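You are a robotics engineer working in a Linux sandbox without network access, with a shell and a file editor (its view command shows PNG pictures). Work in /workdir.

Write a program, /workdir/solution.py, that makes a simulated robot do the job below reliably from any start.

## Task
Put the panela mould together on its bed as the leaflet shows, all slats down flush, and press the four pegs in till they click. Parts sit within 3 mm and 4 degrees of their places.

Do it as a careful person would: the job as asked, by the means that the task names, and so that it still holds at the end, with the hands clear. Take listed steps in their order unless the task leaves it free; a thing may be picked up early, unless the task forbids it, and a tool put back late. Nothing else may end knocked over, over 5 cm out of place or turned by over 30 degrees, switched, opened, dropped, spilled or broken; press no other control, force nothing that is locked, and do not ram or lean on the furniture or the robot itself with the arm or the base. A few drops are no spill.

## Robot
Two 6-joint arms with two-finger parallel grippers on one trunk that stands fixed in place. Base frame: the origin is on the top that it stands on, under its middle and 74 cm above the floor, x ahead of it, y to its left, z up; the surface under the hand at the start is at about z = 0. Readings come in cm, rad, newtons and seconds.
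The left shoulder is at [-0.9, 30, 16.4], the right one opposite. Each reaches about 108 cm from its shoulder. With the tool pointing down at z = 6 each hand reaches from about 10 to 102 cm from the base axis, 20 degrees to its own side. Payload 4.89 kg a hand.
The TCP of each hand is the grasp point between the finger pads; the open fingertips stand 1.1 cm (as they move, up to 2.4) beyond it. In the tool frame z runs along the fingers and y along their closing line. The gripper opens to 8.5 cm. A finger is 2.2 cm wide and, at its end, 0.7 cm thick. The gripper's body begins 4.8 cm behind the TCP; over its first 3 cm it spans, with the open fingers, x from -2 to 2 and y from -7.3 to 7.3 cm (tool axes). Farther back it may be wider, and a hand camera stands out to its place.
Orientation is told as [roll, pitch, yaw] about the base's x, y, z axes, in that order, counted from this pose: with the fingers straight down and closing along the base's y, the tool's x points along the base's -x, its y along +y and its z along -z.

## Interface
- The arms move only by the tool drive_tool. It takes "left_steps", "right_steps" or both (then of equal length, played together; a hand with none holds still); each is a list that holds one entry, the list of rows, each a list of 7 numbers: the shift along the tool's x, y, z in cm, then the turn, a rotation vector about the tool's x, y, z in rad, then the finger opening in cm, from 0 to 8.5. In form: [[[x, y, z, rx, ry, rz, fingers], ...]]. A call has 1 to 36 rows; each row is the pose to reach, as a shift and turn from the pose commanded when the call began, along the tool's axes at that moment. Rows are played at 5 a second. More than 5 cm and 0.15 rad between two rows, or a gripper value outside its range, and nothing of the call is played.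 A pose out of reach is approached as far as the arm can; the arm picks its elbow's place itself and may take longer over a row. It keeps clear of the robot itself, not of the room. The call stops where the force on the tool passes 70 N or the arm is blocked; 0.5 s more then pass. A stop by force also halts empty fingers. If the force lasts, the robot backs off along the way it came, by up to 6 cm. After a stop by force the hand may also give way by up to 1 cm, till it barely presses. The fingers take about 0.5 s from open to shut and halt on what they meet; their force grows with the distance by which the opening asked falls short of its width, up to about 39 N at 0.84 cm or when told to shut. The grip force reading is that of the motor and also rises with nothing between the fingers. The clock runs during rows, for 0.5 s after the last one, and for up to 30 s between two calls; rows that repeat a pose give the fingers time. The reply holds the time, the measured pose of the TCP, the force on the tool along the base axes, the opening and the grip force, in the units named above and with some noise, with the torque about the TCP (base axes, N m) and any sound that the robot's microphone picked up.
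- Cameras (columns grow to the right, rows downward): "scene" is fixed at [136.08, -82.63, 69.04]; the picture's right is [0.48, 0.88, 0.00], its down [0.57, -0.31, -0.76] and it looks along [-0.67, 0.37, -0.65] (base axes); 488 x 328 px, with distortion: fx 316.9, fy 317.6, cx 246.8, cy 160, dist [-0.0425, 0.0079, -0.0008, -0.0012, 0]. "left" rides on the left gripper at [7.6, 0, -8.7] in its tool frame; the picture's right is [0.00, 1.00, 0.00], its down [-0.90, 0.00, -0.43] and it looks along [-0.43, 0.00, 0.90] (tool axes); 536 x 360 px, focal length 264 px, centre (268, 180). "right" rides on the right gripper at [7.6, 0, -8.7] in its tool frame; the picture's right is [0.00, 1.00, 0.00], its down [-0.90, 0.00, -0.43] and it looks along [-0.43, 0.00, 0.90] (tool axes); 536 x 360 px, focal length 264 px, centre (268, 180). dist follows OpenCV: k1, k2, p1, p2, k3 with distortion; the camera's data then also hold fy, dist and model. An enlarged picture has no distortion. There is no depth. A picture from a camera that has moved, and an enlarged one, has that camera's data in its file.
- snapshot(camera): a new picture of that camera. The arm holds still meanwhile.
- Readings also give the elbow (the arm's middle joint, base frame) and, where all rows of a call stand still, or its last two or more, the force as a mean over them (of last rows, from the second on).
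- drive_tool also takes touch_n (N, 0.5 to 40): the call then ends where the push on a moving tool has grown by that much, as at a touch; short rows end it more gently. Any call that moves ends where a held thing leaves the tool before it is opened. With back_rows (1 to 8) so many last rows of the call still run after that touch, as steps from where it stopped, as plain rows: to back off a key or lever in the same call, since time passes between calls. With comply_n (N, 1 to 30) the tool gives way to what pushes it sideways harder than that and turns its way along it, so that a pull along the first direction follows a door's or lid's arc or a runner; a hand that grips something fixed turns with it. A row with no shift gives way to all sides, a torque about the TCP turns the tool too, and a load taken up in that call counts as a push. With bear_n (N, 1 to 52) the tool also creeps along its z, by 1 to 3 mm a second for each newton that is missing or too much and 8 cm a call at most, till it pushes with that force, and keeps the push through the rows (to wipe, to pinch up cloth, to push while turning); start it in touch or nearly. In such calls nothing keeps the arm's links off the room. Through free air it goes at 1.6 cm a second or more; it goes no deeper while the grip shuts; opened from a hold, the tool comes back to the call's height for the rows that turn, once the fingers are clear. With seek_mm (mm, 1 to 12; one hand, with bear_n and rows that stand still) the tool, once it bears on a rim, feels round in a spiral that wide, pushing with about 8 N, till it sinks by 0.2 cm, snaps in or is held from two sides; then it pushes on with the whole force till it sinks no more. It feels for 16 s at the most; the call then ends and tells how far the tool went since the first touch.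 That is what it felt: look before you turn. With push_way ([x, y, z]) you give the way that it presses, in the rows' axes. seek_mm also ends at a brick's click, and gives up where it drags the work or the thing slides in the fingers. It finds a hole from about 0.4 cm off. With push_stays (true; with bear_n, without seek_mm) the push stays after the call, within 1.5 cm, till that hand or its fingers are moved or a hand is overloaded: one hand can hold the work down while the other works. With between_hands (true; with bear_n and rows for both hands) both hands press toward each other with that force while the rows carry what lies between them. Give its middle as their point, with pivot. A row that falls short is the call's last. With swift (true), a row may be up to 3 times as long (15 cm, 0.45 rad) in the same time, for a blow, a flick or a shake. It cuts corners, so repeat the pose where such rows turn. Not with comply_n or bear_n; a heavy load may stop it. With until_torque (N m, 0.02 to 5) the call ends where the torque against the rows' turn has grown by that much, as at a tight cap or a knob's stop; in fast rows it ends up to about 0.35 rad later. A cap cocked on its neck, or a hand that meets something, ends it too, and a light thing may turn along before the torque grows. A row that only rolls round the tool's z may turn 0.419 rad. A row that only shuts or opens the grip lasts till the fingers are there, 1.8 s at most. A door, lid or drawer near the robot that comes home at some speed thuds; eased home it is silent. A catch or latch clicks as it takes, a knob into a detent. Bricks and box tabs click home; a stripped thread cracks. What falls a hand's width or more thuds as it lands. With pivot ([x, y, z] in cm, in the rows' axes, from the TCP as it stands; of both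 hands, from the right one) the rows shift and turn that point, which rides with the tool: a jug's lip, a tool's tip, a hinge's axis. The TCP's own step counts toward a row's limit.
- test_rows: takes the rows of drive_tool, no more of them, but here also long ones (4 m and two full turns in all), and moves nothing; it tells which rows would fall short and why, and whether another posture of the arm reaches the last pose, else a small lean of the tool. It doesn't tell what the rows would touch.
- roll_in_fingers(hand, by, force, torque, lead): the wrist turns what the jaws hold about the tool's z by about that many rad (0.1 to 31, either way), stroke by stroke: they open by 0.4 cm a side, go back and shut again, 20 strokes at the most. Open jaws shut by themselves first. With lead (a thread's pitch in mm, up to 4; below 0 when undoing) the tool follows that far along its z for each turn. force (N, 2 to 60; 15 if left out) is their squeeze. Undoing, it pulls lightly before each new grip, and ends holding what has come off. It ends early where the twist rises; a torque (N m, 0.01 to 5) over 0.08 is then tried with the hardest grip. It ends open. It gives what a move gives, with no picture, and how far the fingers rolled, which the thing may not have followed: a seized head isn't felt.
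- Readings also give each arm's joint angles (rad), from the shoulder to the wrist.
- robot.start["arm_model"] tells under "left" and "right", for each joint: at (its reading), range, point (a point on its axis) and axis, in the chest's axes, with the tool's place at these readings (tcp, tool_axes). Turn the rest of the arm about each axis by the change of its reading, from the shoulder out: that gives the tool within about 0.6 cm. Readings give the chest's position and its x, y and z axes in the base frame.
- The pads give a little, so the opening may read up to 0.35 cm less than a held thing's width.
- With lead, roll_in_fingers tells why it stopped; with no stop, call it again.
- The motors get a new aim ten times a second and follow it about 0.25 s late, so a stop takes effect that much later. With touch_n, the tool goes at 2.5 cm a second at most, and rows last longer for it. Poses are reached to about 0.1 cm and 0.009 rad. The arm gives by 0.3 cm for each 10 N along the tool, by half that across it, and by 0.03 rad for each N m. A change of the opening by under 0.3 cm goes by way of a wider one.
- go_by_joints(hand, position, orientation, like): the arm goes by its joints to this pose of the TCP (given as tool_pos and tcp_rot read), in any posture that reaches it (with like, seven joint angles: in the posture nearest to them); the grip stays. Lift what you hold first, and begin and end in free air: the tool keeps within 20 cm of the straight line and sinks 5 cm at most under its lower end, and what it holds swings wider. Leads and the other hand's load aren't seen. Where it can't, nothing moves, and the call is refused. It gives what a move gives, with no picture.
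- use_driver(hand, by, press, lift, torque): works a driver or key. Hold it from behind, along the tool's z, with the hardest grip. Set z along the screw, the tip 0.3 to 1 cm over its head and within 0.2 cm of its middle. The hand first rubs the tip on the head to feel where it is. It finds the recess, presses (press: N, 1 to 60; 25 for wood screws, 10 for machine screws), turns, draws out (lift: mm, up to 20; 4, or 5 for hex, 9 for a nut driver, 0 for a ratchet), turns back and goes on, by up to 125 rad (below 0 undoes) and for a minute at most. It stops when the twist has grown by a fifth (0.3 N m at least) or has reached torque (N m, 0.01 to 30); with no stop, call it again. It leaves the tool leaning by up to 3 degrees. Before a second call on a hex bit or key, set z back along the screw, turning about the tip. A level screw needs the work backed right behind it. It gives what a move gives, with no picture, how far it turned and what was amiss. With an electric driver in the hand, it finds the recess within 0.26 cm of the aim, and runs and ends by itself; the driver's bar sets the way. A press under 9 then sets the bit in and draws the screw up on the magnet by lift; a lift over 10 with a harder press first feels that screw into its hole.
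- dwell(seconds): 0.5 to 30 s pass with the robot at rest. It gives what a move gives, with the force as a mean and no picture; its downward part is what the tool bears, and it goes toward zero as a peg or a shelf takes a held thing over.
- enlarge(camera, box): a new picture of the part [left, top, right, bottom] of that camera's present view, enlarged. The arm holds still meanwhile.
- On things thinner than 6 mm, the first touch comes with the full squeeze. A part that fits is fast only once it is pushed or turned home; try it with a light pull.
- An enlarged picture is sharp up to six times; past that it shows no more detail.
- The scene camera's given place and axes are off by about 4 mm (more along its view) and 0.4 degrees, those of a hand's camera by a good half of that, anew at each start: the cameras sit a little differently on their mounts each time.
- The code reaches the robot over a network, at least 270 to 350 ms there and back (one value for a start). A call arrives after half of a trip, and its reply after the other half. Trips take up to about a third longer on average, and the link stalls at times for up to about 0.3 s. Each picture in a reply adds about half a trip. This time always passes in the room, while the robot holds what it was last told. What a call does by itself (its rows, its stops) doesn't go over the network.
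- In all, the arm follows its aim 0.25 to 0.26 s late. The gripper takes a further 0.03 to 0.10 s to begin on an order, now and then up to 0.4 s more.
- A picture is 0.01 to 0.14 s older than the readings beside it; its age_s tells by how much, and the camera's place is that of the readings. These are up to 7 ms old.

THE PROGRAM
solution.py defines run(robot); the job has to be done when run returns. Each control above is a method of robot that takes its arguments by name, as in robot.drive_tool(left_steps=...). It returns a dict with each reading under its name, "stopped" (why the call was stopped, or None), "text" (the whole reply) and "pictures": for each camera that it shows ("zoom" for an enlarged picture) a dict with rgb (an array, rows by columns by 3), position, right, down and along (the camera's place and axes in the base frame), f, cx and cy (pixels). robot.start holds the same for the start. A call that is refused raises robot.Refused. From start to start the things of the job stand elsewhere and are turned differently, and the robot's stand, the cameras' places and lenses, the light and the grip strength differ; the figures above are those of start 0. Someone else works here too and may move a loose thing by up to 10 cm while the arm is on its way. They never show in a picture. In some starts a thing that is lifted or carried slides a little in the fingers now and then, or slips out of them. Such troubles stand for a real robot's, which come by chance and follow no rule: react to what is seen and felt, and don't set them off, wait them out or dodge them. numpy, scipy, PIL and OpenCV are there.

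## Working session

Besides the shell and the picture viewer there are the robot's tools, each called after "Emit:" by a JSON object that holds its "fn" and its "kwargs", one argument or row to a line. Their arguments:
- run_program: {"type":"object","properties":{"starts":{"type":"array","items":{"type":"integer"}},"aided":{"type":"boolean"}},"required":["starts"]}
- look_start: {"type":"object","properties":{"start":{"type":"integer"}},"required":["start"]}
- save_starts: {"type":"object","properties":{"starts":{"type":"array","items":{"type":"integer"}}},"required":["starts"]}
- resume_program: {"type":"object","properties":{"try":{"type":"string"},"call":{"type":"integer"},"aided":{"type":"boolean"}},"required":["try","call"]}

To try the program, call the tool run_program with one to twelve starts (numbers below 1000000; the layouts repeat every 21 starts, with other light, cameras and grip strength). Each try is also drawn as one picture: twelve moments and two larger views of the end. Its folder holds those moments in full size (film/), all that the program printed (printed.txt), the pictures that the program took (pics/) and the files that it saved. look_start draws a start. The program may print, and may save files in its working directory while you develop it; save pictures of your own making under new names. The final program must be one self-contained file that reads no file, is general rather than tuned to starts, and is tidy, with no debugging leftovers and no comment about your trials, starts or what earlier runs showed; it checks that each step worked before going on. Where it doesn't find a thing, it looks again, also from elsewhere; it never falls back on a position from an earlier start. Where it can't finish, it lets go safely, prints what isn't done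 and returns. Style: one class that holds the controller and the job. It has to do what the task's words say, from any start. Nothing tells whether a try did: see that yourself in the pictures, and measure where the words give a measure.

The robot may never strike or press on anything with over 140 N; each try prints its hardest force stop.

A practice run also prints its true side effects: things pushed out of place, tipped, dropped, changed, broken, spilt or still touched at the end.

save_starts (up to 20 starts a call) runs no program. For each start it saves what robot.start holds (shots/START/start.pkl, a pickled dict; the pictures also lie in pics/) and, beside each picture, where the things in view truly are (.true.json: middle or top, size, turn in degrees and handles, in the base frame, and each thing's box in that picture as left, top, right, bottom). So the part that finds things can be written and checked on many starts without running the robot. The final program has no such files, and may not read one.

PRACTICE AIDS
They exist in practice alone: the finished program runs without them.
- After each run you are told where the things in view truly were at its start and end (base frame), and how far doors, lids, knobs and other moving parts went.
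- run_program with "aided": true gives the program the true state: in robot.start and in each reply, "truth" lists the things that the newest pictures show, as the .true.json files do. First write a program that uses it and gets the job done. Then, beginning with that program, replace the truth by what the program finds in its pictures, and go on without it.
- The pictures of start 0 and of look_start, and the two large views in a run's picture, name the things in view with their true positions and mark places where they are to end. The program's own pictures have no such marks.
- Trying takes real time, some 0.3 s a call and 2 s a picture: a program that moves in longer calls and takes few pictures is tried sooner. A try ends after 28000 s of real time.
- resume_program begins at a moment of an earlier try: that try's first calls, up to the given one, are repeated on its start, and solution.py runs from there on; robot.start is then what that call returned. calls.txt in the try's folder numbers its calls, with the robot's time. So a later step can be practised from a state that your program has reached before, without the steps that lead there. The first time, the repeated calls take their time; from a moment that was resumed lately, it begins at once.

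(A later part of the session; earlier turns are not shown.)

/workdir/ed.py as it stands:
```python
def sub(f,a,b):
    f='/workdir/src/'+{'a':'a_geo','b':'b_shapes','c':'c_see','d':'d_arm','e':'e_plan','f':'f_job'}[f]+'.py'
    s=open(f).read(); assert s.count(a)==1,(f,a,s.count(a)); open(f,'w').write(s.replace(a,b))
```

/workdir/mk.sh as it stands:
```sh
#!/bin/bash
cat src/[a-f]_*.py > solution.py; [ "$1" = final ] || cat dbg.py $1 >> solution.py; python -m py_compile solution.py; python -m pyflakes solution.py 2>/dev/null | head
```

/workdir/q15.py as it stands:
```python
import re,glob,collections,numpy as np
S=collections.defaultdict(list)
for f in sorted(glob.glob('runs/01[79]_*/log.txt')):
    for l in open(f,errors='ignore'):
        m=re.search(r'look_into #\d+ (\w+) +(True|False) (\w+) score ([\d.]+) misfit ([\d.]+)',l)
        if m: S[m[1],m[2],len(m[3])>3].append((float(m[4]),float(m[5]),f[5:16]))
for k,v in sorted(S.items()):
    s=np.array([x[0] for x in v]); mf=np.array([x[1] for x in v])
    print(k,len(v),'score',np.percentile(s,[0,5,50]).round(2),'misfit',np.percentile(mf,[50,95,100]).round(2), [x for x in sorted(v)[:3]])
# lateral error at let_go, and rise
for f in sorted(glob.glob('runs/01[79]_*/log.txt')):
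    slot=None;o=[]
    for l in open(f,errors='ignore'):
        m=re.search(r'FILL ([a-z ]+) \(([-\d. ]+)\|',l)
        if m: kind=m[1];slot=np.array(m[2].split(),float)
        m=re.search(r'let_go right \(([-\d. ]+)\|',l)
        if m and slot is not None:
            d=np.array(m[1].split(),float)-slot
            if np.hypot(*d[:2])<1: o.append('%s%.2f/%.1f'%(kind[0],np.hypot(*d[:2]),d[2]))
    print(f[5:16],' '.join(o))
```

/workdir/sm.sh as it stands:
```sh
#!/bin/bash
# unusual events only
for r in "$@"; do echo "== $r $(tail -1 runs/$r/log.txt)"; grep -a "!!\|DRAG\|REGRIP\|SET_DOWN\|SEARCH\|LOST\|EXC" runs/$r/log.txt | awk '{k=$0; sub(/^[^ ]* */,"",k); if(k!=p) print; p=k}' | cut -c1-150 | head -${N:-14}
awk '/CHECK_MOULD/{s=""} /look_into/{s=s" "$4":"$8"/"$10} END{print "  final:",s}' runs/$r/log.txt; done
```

Emit:
{"fn": "run_program", "kwargs": {
  "starts": [59,52,53,21,22,36,24,25,26,72]
}}

```text
start 59: the program ran to its end; ended at 1201 s after 561 calls; force stops 0; side effects: none; picture: runs/020_start59/film.png
truly, at the start (base frame, cm): panela mould bed middle [60.7, -42.3, 2.2], turned 136.0 degrees; long slat middle [89.5, -70.4, 2.8], turned -131.0 degrees; long slat middle [91.8, -61.7, 2.8], turned -138.0 degrees; long slat middle [90.2, -54.2, 2.8], turned -128.0 degrees; cross slat middle [48.9, -21.8, 2.8], turned -141.0 degrees; end beam middle [45.1, -17.2, 2.8], turned -141.0 degrees; cross slat middle [41.3, -12.5, 2.8], turned -141.0 degrees; end beam middle [35.9, -2.4, 2.7], turned -105.0 degrees; locking peg middle [80.8, -32.7, 3.5], turned -33.0 degrees; locking peg middle [72.7, -22.5, 3.5], turned -11.0 degrees; locking peg middle [68.7, -69.0, 3.5], turned -140.0 degrees; locking peg middle [70.1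, -60.1, 1.4], turned 178.0 degrees; mould leaflet middle [37.0, -54.7, 13.3], turned 131.0 degrees; cross slat board middle [42.9, -14.5, 0.5], turned 129.0 degrees
truly, at the end (base frame, cm): panela mould bed middle [60.7, -42.3, 2.2], turned 136.0 degrees; long slat middle [60.7, -42.4, 4.9], turned -45.0 degrees; long slat middle [65.0, -37.9, 4.9], turned -45.0 degrees; long slat middle [56.3, -46.8, 4.9], turned 135.0 degrees; cross slat middle [58.1, -39.9, 4.9], turned -134.0 degrees; end beam middle [68.5, -50.1, 4.9], turned -134.0 degrees; cross slat middle [63.1, -44.8, 4.9], turned -134.0 degrees; end beam middle [52.8, -34.6, 4.9], turned -135.0 degrees; locking peg middle [62.1, -56.5, 5.2], turned -23.0 degrees; locking peg middle [74.9, -43.5, 5.2], turned -54.0 degrees; locking peg middle [46.4, -41.1, 5.2], turned -160.0 degrees; locking peg middle [59.2, -28.1, 5.2], turned 16.0 degrees; long slat board middle [89.1, -58.7, 2.3], turned 132.0 degrees; mould leaflet middle [37.0, -54.7, 13.3], turned 131.0 degrees; cross slat board middle [42.9, -14.5, 0.5], turned 129.0 degrees
truly, parts that move: snack box lid turns from 90 (shut) to 0 (open) degrees: 0 at the start, 0 to 0 on the way, 0 at the end; snack box back wall turns from 90 (shut) to 0 (open) degrees: -0 at the start, -0 to -0 on the way, -0 at the end
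Trying again: the long slat slipped out of the right hand.
Trying again: the cross slat slipped out of the right hand.
All slats are flush and all pegs are home.

start 52: the program ran to its end; ended at 997 s after 472 calls; force stops 0; side effects: none; picture: runs/020_start52/film.png
truly, at the start (base frame, cm): panela mould bed middle [61.3, -42.0, 2.2], turned 134.0 degrees; long slat middle [89.6, -74.2, 2.8], turned 63.0 degrees; long slat middle [89.4, -64.0, 2.8], turned -134.0 degrees; long slat middle [85.4, -60.2, 2.8], turned -134.0 degrees; cross slat middle [39.3, -22.1, 2.8], turned 42.0 degrees; end beam middle [27.5, -7.5, 1.1], turned 49.0 degrees; cross slat middle [42.5, -28.2, 2.8], turned -116.0 degrees; end beam middle [37.7, -8.2, 2.8], turned -136.0 degrees; locking peg middle [101.4, -61.6, 1.8], turned -61.0 degrees; locking peg middle [94.1, -43.1, 3.5], turned -33.0 degrees; locking peg middle [81.8, -35.5, 3.5], turned -109.0 degrees; locking peg middle [85.5, -54.6, 1.8], turned -23.0 degrees; mould leaflet middle [48.3, -66.2, 13.3], turned 145.0 degrees; cross slat board middle [43.6, -14.3, 0.5], turned 134.0 degrees; red t-shirt middle [19.1, 15.5, 3.5]
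truly, at the end (base frame, cm): panela mould bed middle [61.3, -42.0, 2.2], turned 134.0 degrees; long slat middle [65.7, -37.7, 4.9], turned 134.0 degrees; long slat middle [56.8, -46.4, 4.9], turned 134.0 degrees; long slat middle [61.2, -42.0, 4.9], turned -46.0 degrees; cross slat middle [58.8, -39.5, 4.9], turned 44.0 degrees; end beam middle [53.6, -34.1, 4.9], turned 44.0 degrees; cross slat middle [63.7, -44.6, 4.9], turned -136.0 degrees; end beam middle [68.9, -49.9, 4.9], turned -136.0 degrees; locking peg middle [75.4, -43.6, 5.2], turned -166.0 degrees; locking peg middle [47.1, -40.5, 5.2], turned -47.0 degrees; locking peg middle [62.4, -56.2, 5.2], turned -157.0 degrees; locking peg middle [60.1, -27.8, 5.2], turned 44.0 degrees; cross slat board middle [43.6, -14.3, 0.5], turned 134.0 degrees; mould leaflet middle [48.3, -66.2, 13.3], turned 145.0 degrees
Trying again: the end beam seems to have moved.
All slats are flush and all pegs are home.

start 53: the program ran to its end; ended at 1324 s after 588 calls; force stops 0; side effects: none; picture: runs/020_start53/film.png
truly, at the start (base frame, cm): panela mould bed middle [62.3, -39.7, 2.2], turned -42.0 degrees; long slat middle [95.6, -66.5, 2.8], turned -134.0 degrees; long slat middle [91.7, -62.7, 2.8], turned -134.0 degrees; long slat middle [85.2, -61.0, 2.8], turned -137.0 degrees; cross slat middle [53.8, -12.4, 2.8], turned 54.0 degrees; end beam middle [32.4, 2.6, 1.1], turned 45.0 degrees; cross slat middle [35.0, -11.1, 2.8], turned -127.0 degrees; end beam middle [40.5, -21.7, 2.8], turned 53.0 degrees; locking peg middle [66.3, -63.1, 3.5], turned 52.0 degrees; locking peg middle [78.6, -51.6, 1.4], turned -79.0 degrees; locking peg middle [76.0, -55.5, 1.8], turned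 -41.0 degrees; locking peg middle [83.0, -32.7, 3.5], turned -129.0 degrees; mould leaflet middle [47.1, -66.3, 13.3], turned 127.0 degrees; cross slat board middle [40.1, -13.3, 0.5], turned 142.0 degrees; red t-shirt middle [19.1, 15.5, 3.5]
truly, at the end (base frame, cm): panela mould bed middle [62.3, -39.7, 2.2], turned -42.0 degrees; long slat middle [66.5, -35.1, 4.9], turned 138.0 degrees; long slat middle [58.2, -44.3, 4.9], turned -42.0 degrees; long slat middle [62.3, -39.7, 4.9], turned -42.0 degrees; cross slat middle [59.8, -37.4, 4.9], turned 48.0 degrees; end beam middle [54.2, -32.3, 4.9], turned -132.0 degrees; cross slat middle [65.0, -42.0, 4.9], turned -132.0 degrees; end beam middle [70.5, -47.0, 4.9], turned 48.0 degrees; locking peg middle [64.4, -53.8, 5.2], turned 74.0 degrees; locking peg middle [76.6, -40.3, 5.2], turned -57.0 degrees; locking peg middle [60.3, -25.5, 5.2], turned -162.0 degrees; locking peg middle [48.1, -39.1, 5.2], turned -151.0 degrees; cross slat board middle [40.1, -13.3, 0.5], turned 142.0 degrees; mould leaflet middle [47.1, -66.3, 13.3], turned 127.0 degrees; long slat board middle [88.8, -60.0, 2.3], turned 136.0 degrees
truly, parts that move: snack box lid turns from 90 (shut) to 0 (open) degrees: 0 at the start, 0 to 0 on the way, 0 at the end; snack box lid flap turns from 90 (shut) to 0 (open) degrees: 0 at the start, 0 to 0 on the way, 0 at the end
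Trying again: the cross slat slipped out of the right hand.
All slats are flush and all pegs are home.

start 21: the program ran to its end; ended at 868 s after 433 calls; force stops 0; side effects: none; picture: runs/020_start21/film.png
truly, at the start (base frame, cm): panela mould bed middle [66.0, -41.9, 2.2], turned 139.0 degrees; long slat middle [99.3, -64.1, 2.8], turned 53.0 degrees; long slat middle [87.8, -70.0, 2.8], turned -134.0 degrees; long slat middle [90.2, -60.8, 2.8], turned -131.0 degrees; cross slat middle [51.0, -25.2, 2.8], turned -126.0 degrees; end beam middle [43.6, -23.4, 2.8], turned -143.0 degrees; cross slat middle [44.0, -14.6, 2.8], turned -139.0 degrees; end beam middle [37.4, -1.6, 2.5], turned -51.0 degrees; locking peg middle [100.8, -55.3, 1.8], turned -29.0 degrees; locking peg middle [70.8, -65.2, 3.5], turned -129.0 degrees; locking peg middle [100.3, -69.3, 1.8], turned -65.0 degrees; locking peg middle [84.7, -37.9, 3.5], turned 48.0 degrees; mould leaflet middle [52.0, -70.4, 13.3], turned 126.0 degrees; cross slat board middle [45.6, -16.5, 0.5], turned 131.0 degrees; red t-shirt middle [22.7, 11.9, 3.5]; long slat board middle [91.3, -61.8, 2.3], turned 139.0 degrees
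truly, at the end (base frame, cm): panela mould bed middle [66.0, -41.9, 2.2], turned 139.0 degrees; long slat middle [70.1, -37.3, 4.9], turned 139.0 degrees; long slat middle [66.1, -41.9, 4.9], turned -41.0 degrees; long slat middle [62.0, -46.6, 4.9], turned -41.0 degrees; cross slat middle [68.7, -44.2, 4.9], turned -131.0 degrees; end beam middle [74.3, -49.1, 4.9], turned -131.0 degrees; cross slat middle [63.4, -39.6, 4.9], turned -131.0 degrees; end beam middle [57.8, -34.8, 4.9], turned -131.0 degrees; locking peg middle [80.3, -42.3, 5.2], turned 18.0 degrees; locking peg middle [68.3, -56.0, 5.2], turned -102.0 degrees; locking peg middle [63.7, -27.8, 5.2], turned 51.0 degrees; locking peg middle [51.8, -41.5, 5.2], turned 68.0 degrees; cross slat board middle [45.6, -16.5, 0.5], turned 131.0 degrees; mould leaflet middle [52.0, -70.4, 13.3], turned 126.0 degrees
All slats are flush and all pegs are home.

start 22: the program ran to its end; ended at 931 s after 462 calls; force stops 0; side effects: none; picture: runs/020_start22/film.png
truly, at the start (base frame, cm): panela mould bed middle [62.4, -40.0, 2.2], turned -52.0 degrees; long slat middle [93.0, -69.0, 2.8], turned -139.0 degrees; long slat middle [89.4, -64.8, 2.8], turned -139.0 degrees; long slat middle [91.3, -77.3, 1.8], turned 37.0 degrees; cross slat middle [47.6, -22.2, 2.8], turned -134.0 degrees; end beam middle [43.2, -18.1, 2.8], turned -134.0 degrees; cross slat middle [38.9, -13.9, 2.8], turned -134.0 degrees; end beam middle [36.2, -5.4, 2.8], turned -132.0 degrees; locking peg middle [82.6, -63.6, 1.8], turned 171.0 degrees; locking peg middle [72.8, -24.9, 3.5], turned 171.0 degrees; locking peg middle [78.1, -28.0, 3.5], turned -137.0 degrees; locking peg middle [76.9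, -69.9, 1.8], turned 2.0 degrees; mould leaflet middle [47.0, -67.3, 13.3], turned 139.0 degrees; cross slat board middle [40.7, -15.6, 0.5], turned 136.0 degrees; red t-shirt middle [19.1, 15.5, 3.5]
truly, at the end (base frame, cm): panela mould bed middle [62.4, -40.0, 2.2], turned -52.0 degrees; long slat middle [62.4, -40.0, 4.9], turned -52.0 degrees; long slat middle [57.5, -43.8, 4.9], turned -52.0 degrees; long slat middle [67.4, -36.2, 4.9], turned -52.0 degrees; cross slat middle [60.2, -37.2, 4.9], turned -142.0 degrees; end beam middle [55.7, -31.3, 4.9], turned -142.0 degrees; cross slat middle [64.5, -42.8, 4.9], turned -142.0 degrees; end beam middle [69.1, -48.7, 4.9], turned -143.0 degrees; locking peg middle [62.9, -25.8, 5.2], turned 19.0 degrees; locking peg middle [76.3, -43.2, 5.2], turned -175.0 degrees; locking peg middle [61.9, -54.3, 5.2], turned 115.0 degrees; locking peg middle [48.5, -36.8, 5.2], turned -112.0 degrees; long slat board middle [86.8, -61.8, 2.3], turned 131.0 degrees; mould leaflet middle [47.1, -67.2, 13.3], turned 140.0 degrees; cross slat board middle [40.7, -15.6, 0.5], turned 136.0 degrees
Trying again: the peg slipped out of the right hand.
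All slats are flush and all pegs are home.

start 36: the program ran to its end; ended at 941 s after 449 calls; force stops 0; side effects: none; picture: runs/020_start36/film.png
truly, at the start (base frame, cm): panela mould bed middle [61.8, -38.8, 2.2], turned 138.0 degrees; long slat middle [93.4, -66.4, 2.8], turned -135.0 degrees; long slat middle [89.5, -62.6, 2.8], turned -135.0 degrees; long slat middle [70.1, -69.6, 2.6], turned 41.0 degrees; cross slat middle [29.3, -22.7, 2.8], turned 52.0 degrees; end beam middle [46.2, -15.3, 2.8], turned 37.0 degrees; cross slat middle [28.4, -17.1, 2.8], turned -134.0 degrees; end beam middle [30.6, -2.3, 2.5], turned -51.0 degrees; locking peg middle [84.6, -39.2, 3.5], turned 119.0 degrees; locking peg middle [68.2, -65.3, 3.5], turned -77.0 degrees; locking peg middle [74.3, -71.5, 3.5], turned -139.0 degrees; locking peg middle [91.7, -38.3, 3.5], turned -97.0 degrees; mould leaflet middle [35.2, -55.3, 13.3], turned 140.0 degrees; cross slat board middle [39.4, -17.7, 0.5], turned 135.0 degrees; red t-shirt middle [19.1, 15.5, 3.5]
truly, at the end (base frame, cm): panela mould bed middle [61.8, -38.8, 2.2], turned 138.0 degrees; long slat middle [61.8, -38.9, 4.9], turned -42.0 degrees; long slat middle [57.6, -43.5, 4.9], turned -42.0 degrees; long slat middle [66.0, -34.3, 4.9], turned -42.0 degrees; cross slat middle [59.2, -36.5, 4.9], turned 48.0 degrees; end beam middle [69.9, -46.4, 4.9], turned 48.0 degrees; cross slat middle [64.4, -41.2, 4.9], turned -132.0 degrees; end beam middle [53.6, -31.5, 4.9], turned -133.0 degrees; locking peg middle [59.8, -24.7, 5.2], turned 67.0 degrees; locking peg middle [63.8, -53.0, 5.2], turned -90.0 degrees; locking peg middle [47.5, -38.2, 5.2], turned -93.0 degrees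; locking peg middle [76.0, -39.6, 5.2], turned -80.0 degrees; cross slat board middle [39.4, -17.7, 0.5], turned 135.0 degrees; mould leaflet middle [35.2, -55.3, 13.3], turned 140.0 degrees; long slat board middle [86.6, -59.7, 2.3], turned 135.0 degrees
All slats are flush and all pegs are home.

start 24: the program ran to its end; ended at 1122 s after 519 calls; force stops 0; side effects: none; picture: runs/020_start24/film.png
truly, at the start (base frame, cm): panela mould bed middle [62.9, -39.8, 2.2], turned -132.0 degrees; long slat middle [95.2, -70.2, 2.8], turned 54.0 degrees; long slat middle [89.7, -64.0, 2.8], turned -140.0 degrees; long slat middle [86.1, -59.9, 2.8], turned -140.0 degrees; cross slat middle [49.9, -28.1, 1.1], turned 28.0 degrees; end beam middle [41.0, -22.4, 2.8], turned 44.0 degrees; cross slat middle [38.9, -12.2, 2.8], turned -137.0 degrees; end beam middle [27.8, -2.3, 2.5], turned 173.0 degrees; locking peg middle [85.2, -34.4, 3.5], turned -165.0 degrees; locking peg middle [75.5, -49.3, 0.8], turned -179.0 degrees; locking peg middle [87.4, -53.8, 1.8], turned -51.0 degrees; locking peg middle [93.8, -44.7, 3.5], turned 42.0 degrees; mould leaflet middle [43.4, -62.8, 13.3], turned 143.0 degrees; cross slat board middle [40.6, -14.0, 0.5], turned 133.0 degrees; red t-shirt middle [19.1, 15.5, 3.5]
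truly, at the end (base frame, cm): panela mould bed middle [62.9, -39.8, 2.2], turned -132.0 degrees; long slat middle [58.3, -35.7, 4.9], turned 48.0 degrees; long slat middle [67.5, -44.0, 4.9], turned -132.0 degrees; long slat middle [62.9, -39.8, 4.9], turned -132.0 degrees; cross slat middle [65.2, -37.2, 4.9], turned -42.0 degrees; end beam middle [55.6, -48.0, 4.9], turned -42.0 degrees; cross slat middle [60.6, -42.5, 4.9], turned 138.0 degrees; end beam middle [70.2, -31.6, 4.9], turned 138.0 degrees; locking peg middle [62.3, -54.1, 5.2], turned -149.0 degrees; locking peg middle [77.0, -37.7, 5.2], turned -117.0 degrees; locking peg middle [63.5, -25.5, 5.2], turned -104.0 degrees; locking peg middle [48.8, -41.9, 5.2], turned 39.0 degrees; cross slat board middle [40.6, -14.0, 0.5], turned 133.0 degrees; long slat board middle [87.1, -61.0, 2.3], turned 130.0 degrees; mould leaflet middle [43.4, -62.8, 13.3], turned 143.0 degrees
Trying again: the peg slipped out of the right hand.
All slats are flush and all pegs are home.

start 25: the program ran to its end; ended at 1232 s after 531 calls; force stops 0; side effects: none; picture: runs/020_start25/film.png
truly, at the start (base frame, cm): panela mould bed middle [60.7, -39.5, 2.2], turned 136.0 degrees; long slat middle [75.6, -72.3, 1.8], turned 134.0 degrees; long slat middle [93.5, -64.6, 2.8], turned -130.0 degrees; long slat middle [84.9, -56.9, 2.8], turned -136.0 degrees; cross slat middle [28.5, -5.5, 0.6], turned 46.0 degrees; end beam middle [42.9, -20.4, 2.8], turned 49.0 degrees; cross slat middle [43.8, -12.1, 2.8], turned 36.0 degrees; end beam middle [33.2, -10.9, 2.8], turned -133.0 degrees; locking peg middle [65.8, -19.4, 3.5], turned -64.0 degrees; locking peg middle [93.2, -73.8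, 3.5], turned 128.0 degrees; locking peg middle [89.0, -59.4, 1.8], turned 106.0 degrees; locking peg middle [69.7, -58.1, 1.8], turned 125.0 degrees; mould leaflet middle [49.3, -65.8, 13.3], turned 138.0 degrees; cross slat board middle [39.4, -16.8, 0.5], turned 137.0 degrees; red t-shirt middle [19.1, 15.5, 3.5]
truly, at the end (base frame, cm): panela mould bed middle [60.7, -39.5, 2.2], turned 136.0 degrees; long slat middle [65.0, -35.0, 4.9], turned 136.0 degrees; long slat middle [60.7, -39.5, 4.9], turned -44.0 degrees; long slat middle [56.4, -44.0, 4.9], turned 136.0 degrees; cross slat middle [58.2, -37.0, 4.9], turned 46.0 degrees; end beam middle [68.6, -47.1, 4.9], turned 46.0 degrees; cross slat middle [63.2, -41.9, 4.9], turned 46.0 degrees; end beam middle [52.7, -31.9, 4.9], turned -134.0 degrees; locking peg middle [62.3, -53.7, 5.2], turned -79.0 degrees; locking peg middle [46.4, -38.5, 5.2], turned 144.0 degrees; locking peg middle [74.9, -40.5, 5.2], turned -164.0 degrees; locking peg middle [59.0, -25.3, 5.2], turned 15.0 degrees; mould leaflet middle [49.3, -65.8, 13.3], turned 138.0 degrees; long slat board middle [85.9, -58.0, 2.3], turned 134.0 degrees; cross slat board middle [39.5, -16.8, 0.5], turned 137.0 degrees
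truly, parts that move: snack box left front ear turns from 90 (shut) to 0 (open) degrees: -0 at the start, -0 to -0 on the way, -0 at the end
All slats are flush and all pegs are home.

start 26: the program ran to its end; ended at 961 s after 451 calls; force stops 0; side effects: none; picture: runs/020_start26/film.png
truly, at the start (base frame, cm): panela mould bed middle [62.2, -39.6, 2.2], turned 136.0 degrees; long slat middle [93.4, -66.4, 2.8], turned -135.0 degrees; long slat middle [82.7, -73.2, 2.8], turned 45.0 degrees; long slat middle [76.7, -68.4, 2.8], turned -137.0 degrees; cross slat middle [55.8, -15.4, 2.8], turned 43.0 degrees; end beam middle [28.0, -7.1, 1.8], turned 59.0 degrees; cross slat middle [44.4, -20.0, 2.8], turned 46.0 degrees; end beam middle [41.0, -17.2, 2.8], turned -134.0 degrees; locking peg middle [70.3, -65.6, 3.5], turned -90.0 degrees; locking peg middle [87.0, -39.7, 3.5], turned -175.0 degrees; locking peg middle [76.2, -52.2, 1.8], turned -31.0 degrees; locking peg middle [73.6, -27.6, 3.5], turned 129.0 degrees; cross slat board middle [42.2, -16.3, 0.5], turned 137.0 degrees; mould leaflet middle [37.7, -55.7, 13.3], turned 147.0 degrees; red t-shirt middle [19.1, 15.5, 3.5]
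truly, at the end (base frame, cm): panela mould bed middle [62.2, -39.6, 2.2], turned 136.0 degrees; long slat middle [66.5, -35.1, 4.9], turned 136.0 degrees; long slat middle [62.2, -39.5, 4.9], turned 136.0 degrees; long slat middle [57.9, -44.0, 4.9], turned -44.0 degrees; cross slat middle [64.6, -42.0, 4.9], turned 46.0 degrees; end beam middle [70.0, -47.2, 4.9], turned 46.0 degrees; cross slat middle [59.7, -37.1, 4.9], turned 46.0 degrees; end beam middle [54.3, -31.9, 4.9], turned -134.0 degrees; locking peg middle [76.4, -40.7, 5.2], turned -78.0 degrees; locking peg middle [47.9, -38.4, 5.2], turned -111.0 degrees; locking peg middle [60.7, -25.4, 5.2], turned -106.0 degrees; locking peg middle [63.7, -53.7, 5.2], turned 132.0 degrees; long slat board middle [86.6, -59.7, 2.3], turned 135.0 degrees; mould leaflet middle [37.7, -55.7, 13.3], turned 147.0 degrees
truly, parts that move: snack box lid turns from 90 (shut) to 0 (open) degrees: 0 at the start, 0 to 0 on the way, 0 at the end
All slats are flush and all pegs are home.

start 72: the program ran to its end; ended at 1107 s after 521 calls; force stops 0; side effects: none; picture: runs/020_start72/film.png
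truly, at the start (base frame, cm): panela mould bed middle [62.9, -38.9, 2.2], turned 135.0 degrees; long slat middle [87.8, -70.0, 2.8], turned -135.0 degrees; long slat middle [99.3, -70.1, 0.9], turned 55.0 degrees; long slat middle [85.6, -58.7, 2.8], turned -135.0 degrees; cross slat middle [63.3, -16.8, 2.5], turned 117.0 degrees; end beam middle [44.6, -17.7, 2.8], turned -135.0 degrees; cross slat middle [44.3, -9.1, 2.8], turned 64.0 degrees; end beam middle [27.3, -10.0, 2.6], turned -158.0 degrees; locking peg middle [85.2, -32.7, 3.5], turned 20.0 degrees; locking peg middle [71.8, -24.3, 3.5], turned 101.0 degrees; locking peg middle [61.7, -58.7, 3.5], turned -130.0 degrees; locking peg middle [74.3, -51.1, 0.8], turned 116.0 degrees; mould leaflet middle [43.2, -58.7, 13.3], turned 135.0 degrees; cross slat board middle [42.1, -15.2, 0.5], turned 135.0 degrees; red t-shirt middle [19.1, 15.5, 3.5]
truly, at the end (base frame, cm): panela mould bed middle [62.9, -38.9, 2.2], turned 135.0 degrees; long slat middle [58.6, -43.3, 4.9], turned -45.0 degrees; long slat middle [67.4, -34.5, 4.9], turned -45.0 degrees; long slat middle [63.0, -38.9, 4.9], turned -45.0 degrees; cross slat middle [60.5, -36.4, 4.9], turned 45.0 degrees; end beam middle [70.7, -46.7, 4.9], turned -135.0 degrees; cross slat middle [65.4, -41.4, 4.9], turned 45.0 degrees; end beam middle [55.2, -31.2, 4.9], turned -135.0 degrees; locking peg middle [64.3, -53.1, 5.2], turned 79.0 degrees; locking peg middle [48.7, -37.6, 5.2], turned 86.0 degrees; locking peg middle [77.2, -40.2, 5.2], turned -114.0 degrees; locking peg middle [61.6, -24.7, 5.2], turned -15.0 degrees; cross slat board middle [42.1, -15.2, 0.5], turned 135.0 degrees; mould leaflet middle [43.2, -58.7, 13.3], turned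 135.0 degrees
All slats are flush and all pegs are home.
```

```bash
cd /workdir; N=12 ./sm.sh $(ls runs | grep ^020) | cut -c1-190; sed -i 's/01\[79\]_/020_/' q15.py; python q15.py | cut -c1-170
```

```text
== 020_start21 [433|868|210] END
  final:  long:0.71/0.08 long:0.69/0.07 long:0.71/0.06 cros:0.78/0.04 cros:0.81/0.02 end:0.74/0.04 end:0.75/0.08 peg:0.71/0.11 peg:0.73/0.07 peg:0.71/0.13 peg:0.69/0.12
== 020_start22 [462|931|229] END
[405|802|191]   !! pick the peg slipped out of the right hand 
[405|802|191] LOOK_FOR_LOST
  final:  long:0.66/0.07 long:0.65/0.07 long:0.70/0.07 cros:0.74/0.05 cros:0.76/0.04 end:0.71/0.08 end:0.75/0.05 peg:0.71/0.04 peg:0.74/0.25 peg:0.72/0.06 peg:0.73/0.11
== 020_start24 [519|1122|270] END
[182|404|128] REGRIP
[428|889|206] SET_DOWN
[449|937|211]   !! go the peg slipped out of the right hand 
[460|960|233] LOOK_FOR_LOST
  final:  long:0.70/0.06 long:0.71/0.06 long:0.69/0.09 cros:0.78/0.09 cros:0.79/0.08 end:0.74/0.11 end:0.75/0.06 peg:0.67/0.08 peg:0.62/0.10 peg:0.70/0.10 peg:0.69/0.13
== 020_start25 [531|1232|327] END
[187|449|182]   DRAG (28.49 -5.48 0.61|h-133.8 t90.4) (np.float64(9.367742584166393), '(28.49 -5.48 3.59|h180.0 t180.0)', array([0.72, 2.91, 0.  ]))
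[212|535|190] REGRIP
[417|962|274] SET_DOWN
  final:  long:0.66/0.05 long:0.65/0.05 long:0.64/0.05 cros:0.75/0.03 cros:0.76/0.08 end:0.74/0.05 end:0.71/0.07 peg:0.74/0.04 peg:0.64/0.13 peg:0.69/0.15 peg:0.68/0.29
== 020_start26 [451|961|233] END
[395|821|197] SET_DOWN
  final:  long:0.68/0.05 long:0.66/0.04 long:0.65/0.07 cros:0.81/0.06 cros:0.74/0.04 end:0.75/0.11 end:0.75/0.05 peg:0.73/0.12 peg:0.67/0.14 peg:0.73/0.05 peg:0.69/0.09
== 020_start36 [449|941|223] END
  final:  long:0.65/0.06 long:0.65/0.06 long:0.68/0.06 cros:0.77/0.06 cros:0.80/0.06 end:0.75/0.09 end:0.78/0.10 peg:0.72/0.17 peg:0.65/0.07 peg:0.74/0.10 peg:0.70/0.23
== 020_start52 [472|997|223] END
[244|535|143]   !! pick the end beam seems to have moved 
[260|577|151] REGRIP
  final:  long:0.68/0.06 long:0.69/0.07 long:0.70/0.07 cros:0.78/0.10 cros:0.77/0.05 end:0.75/0.05 end:0.76/0.11 peg:0.69/0.07 peg:0.67/0.08 peg:0.68/0.06 peg:0.72/0.13
== 020_start53 [588|1324|355] END
[157|361|131]   !! go the cross slat slipped out of the right hand 
[167|380|144] LOOK_FOR_LOST
[223|532|183] REGRIP
[451|981|285]   DRAG (76.12 -51.89 1.04|h57.8 t97.9) (np.float64(17.92811870041764), '(78.10 -49.64 3.59|h135.7 t172.0)', array([-13.2 , -13.66,   0. 
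[474|1063|300] SET_DOWN
  final:  long:0.62/0.07 long:0.68/0.05 long:0.68/0.05 cros:0.72/0.06 cros:0.74/0.08 end:0.69/0.04 end:0.74/0.07 peg:0.66/0.10 peg:0.68/0.14 peg:0.67/0.08 peg:0.68/0.44
== 020_start59 [561|1201|318] END
[89|220|87]   !! go the long slat slipped out of the right hand 
[98|236|96] LOOK_FOR_LOST
[162|400|163] REGRIP
[256|584|198]   !! pick the cross slat slipped out of the right hand 
[256|584|198] LOOK_FOR_LOST
[508|1083|290] SET_DOWN
  final:  long:0.66/0.07 long:0.60/0.05 long:0.60/0.03 cros:0.73/0.07 cros:0.72/0.09 end:0.70/0.08 end:0.73/0.09 peg:0.73/0.08 peg:0.62/0.23 peg:0.69/0.12 peg:0.73/0.11
== 020_start72 [521|1107|281] END
[49|147|81]   !! MOVED #3 rack (86.67 -59.90 0.00|h45.0 t0.0) (86.59 -59.78 0.00|h44.9 t0.0)
[79|207|95]   !! MOVED #7 rack (86.59 -59.78 0.00|h44.9 t0.0) (86.65 -59.87 0.00|h45.0 t0.0)
[116|281|114] REGRIP
[441|900|248]   DRAG (72.59 -52.98 1.06|h-129.8 t83.1) (np.float64(24.881197230192683), '(71.35 -55.61 3.98|h138.8 t180.0)', array([6.58, 7.53, 0.  ])
[466|985|254] SET_DOWN
  final:  long:0.68/0.09 long:0.70/0.08 long:0.75/0.06 cros:0.79/0.05 cros:0.78/0.04 end:0.75/0.09 end:0.77/0.10 peg:0.69/0.32 peg:0.69/0.15 peg:0.73/0.08 peg:0.75/0.11
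('cros', 'False', True) 1 score [0.01 0.01 0.01] misfit [0.2 0.2 0.2] [(0.01, 0.2, '020_start53')]
('cros', 'True', False) 20 score [0.79 0.8  0.82] misfit [0.1  0.14 0.15] [(0.79, 0.06, '020_start25'), (0.8, 0.05, '020_start53'), (0.8, 0.07, '020_start22')]
('cros', 'True', True) 22 score [0.72 0.72 0.77] misfit [0.06 0.09 0.1 ] [(0.72, 0.06, '020_start53'), (0.72, 0.09, '020_start59'), (0.73, 0.07, '020_start59')]
('end', 'True', False) 20 score [0.79 0.8  0.84] misfit [0.09 0.13 0.15] [(0.79, 0.04, '020_start25'), (0.8, 0.09, '020_start36'), (0.81, 0.11, '020_start24')]
('end', 'True', True) 22 score [0.69 0.7  0.75] misfit [0.08 0.11 0.11] [(0.69, 0.04, '020_start53'), (0.7, 0.08, '020_start59'), (0.71, 0.07, '020_start25')]
('long', 'False', True) 1 score [0.04 0.04 0.04] misfit [0.25 0.25 0.25] [(0.04, 0.25, '020_start59')]
('long', 'True', False) 30 score [0.67 0.68 0.74] misfit [0.08 0.11 0.14] [(0.67, 0.05, '020_start26'), (0.68, 0.09, '020_start59'), (0.68, 0.11, '020_start53')]
('long', 'True', True) 37 score [0.6  0.62 0.68] misfit [0.06 0.09 0.1 ] [(0.6, 0.03, '020_start59'), (0.6, 0.05, '020_start59'), (0.62, 0.07, '020_start53')]
('peg', 'False', False) 40 score [0.62 0.63 0.68] misfit [2.48 2.63 2.66] [(0.62, 2.41, '020_start53'), (0.62, 2.54, '020_start25'), (0.63, 2.45, '020_start22')]
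('peg', 'False', True) 1 score [0.07 0.07 0.07] misfit [0.89 0.89 0.89] [(0.07, 0.89, '020_start24')]
('peg', 'True', True) 43 score [0.62 0.64 0.69] misfit [0.11 0.29 0.44] [(0.62, 0.1, '020_start24'), (0.62, 0.23, '020_start59'), (0.64, 0.13, '020_start25')]
020_start21 l0.04/0.0 l0.05/0.0 l0.02/0.0 c0.13/0.0 c0.17/0.0 e0.05/-0.0 e0.04/0.0 p0.01/2.6 p0.08/2.4 p0.13/2.5 p0.08/2.5
020_start22 l0.06/-0.0 l0.07/0.0 l0.03/-0.1 c0.06/0.0 c0.09/0.0 e0.10/-0.0 e0.09/-0.0 p0.06/2.5 p0.16/2.3 p0.04/2.4 p0.07/2.5
020_start24 l0.08/0.0 l0.04/-0.0 l0.01/0.0 c0.04/-0.0 c0.04/-0.0 e0.05/-0.1 e0.03/-0.0 p0.01/2.4 p0.04/2.5 p0.04/2.4 p0.08/2.4
020_start25 l0.02/-0.0 l0.03/0.4 l0.04/0.0 c0.01/0.0 c0.07/0.0 e0.01/0.0 e0.12/-0.0 p0.03/2.5 p0.04/2.5 p0.04/2.5 p0.05/2.5
020_start26 l0.08/-0.0 l0.03/-0.0 l0.03/0.0 c0.07/-0.0 c0.02/0.0 e0.05/0.0 e0.18/0.0 p0.16/2.5 p0.03/2.6 p0.12/2.5 p0.03/2.5
020_start36 l0.04/-0.0 l0.04/-0.0 l0.06/0.0 c0.11/0.0 c0.09/-0.0 e0.07/-0.1 e0.04/-0.0 p0.10/2.5 p0.16/2.5 p0.02/2.7 p0.03/2.5
020_start52 l0.05/0.0 l0.07/0.1 l0.04/-0.0 c0.09/0.0 c0.02/0.0 e0.04/-0.1 e0.04/0.0 p0.07/2.5 p0.09/2.5 p0.00/2.5 p0.11/2.6
020_start53 l0.03/0.0 l0.05/-0.0 l0.08/-0.0 c0.02/-0.0 c0.08/0.0 e0.04/0.0 e0.04/0.1 p0.06/2.4 p0.04/2.6 p0.01/2.4 p0.09/2.5
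020_start59 l0.04/0.0 l0.03/-0.0 l0.05/0.0 c0.08/0.0 c0.08/0.0 e0.09/-0.0 e0.01/0.0 p0.09/2.5 p0.08/2.5 p0.09/2.6 p0.06/2.5
020_start72 l0.03/0.0 l0.08/0.5 l0.06/0.5 c0.04/0.0 c0.09/0.0 e0.04/-0.0 e0.01/0.0 p0.03/2.6 p0.09/2.5 p0.00/2.4 p0.06/2.4
```

View /workdir/runs/020_start53/film.png

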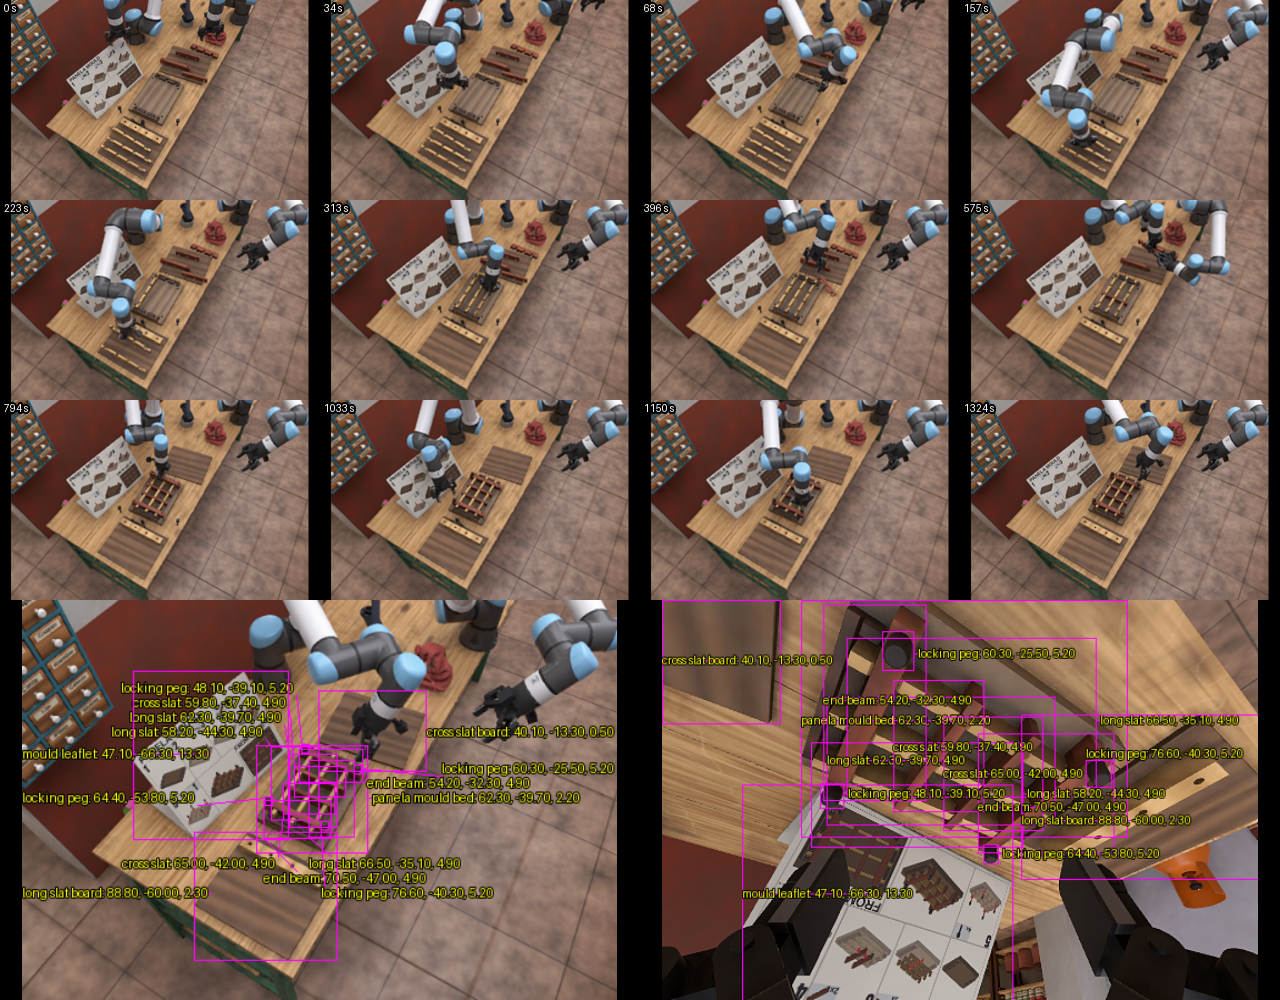

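```bash
cd /workdir && python - <<'E'
from ed import sub
sub('f','''off[2, 2] > 0.98 and abs(off[2, 1]) < 0.1''','''off[2, 2] > 0.98 and (kind == "peg" or abs(off[2, 1]) < 0.1)''')
E
for r in runs/019_* runs/020_*; do echo -n "${r:5} $(grep -ac 'snap\|click' $r/log.txt) $(grep -ac PRESS $r/log.txt); "; done; echo; grep -ah "heard" runs/020_*/log.txt | sed "s/.*\['heard/heard/; s/'\].*//" | sort | uniq -c; ./mk.sh
```

```text
019_start34 4 4; 019_start35 4 4; 019_start37 4 4; 019_start38 0 3; 019_start39 4 4; 019_start40 4 4; 019_start41 4 4; 019_start51 4 4; 020_start21 4 4; 020_start22 4 4; 020_start24 4 4; 020_start25 4 4; 020_start26 4 4; 020_start36 4 4; 020_start52 4 4; 020_start53 4 4; 020_start59 4 4; 020_start72 4 4; 
     40 heard: snap
```

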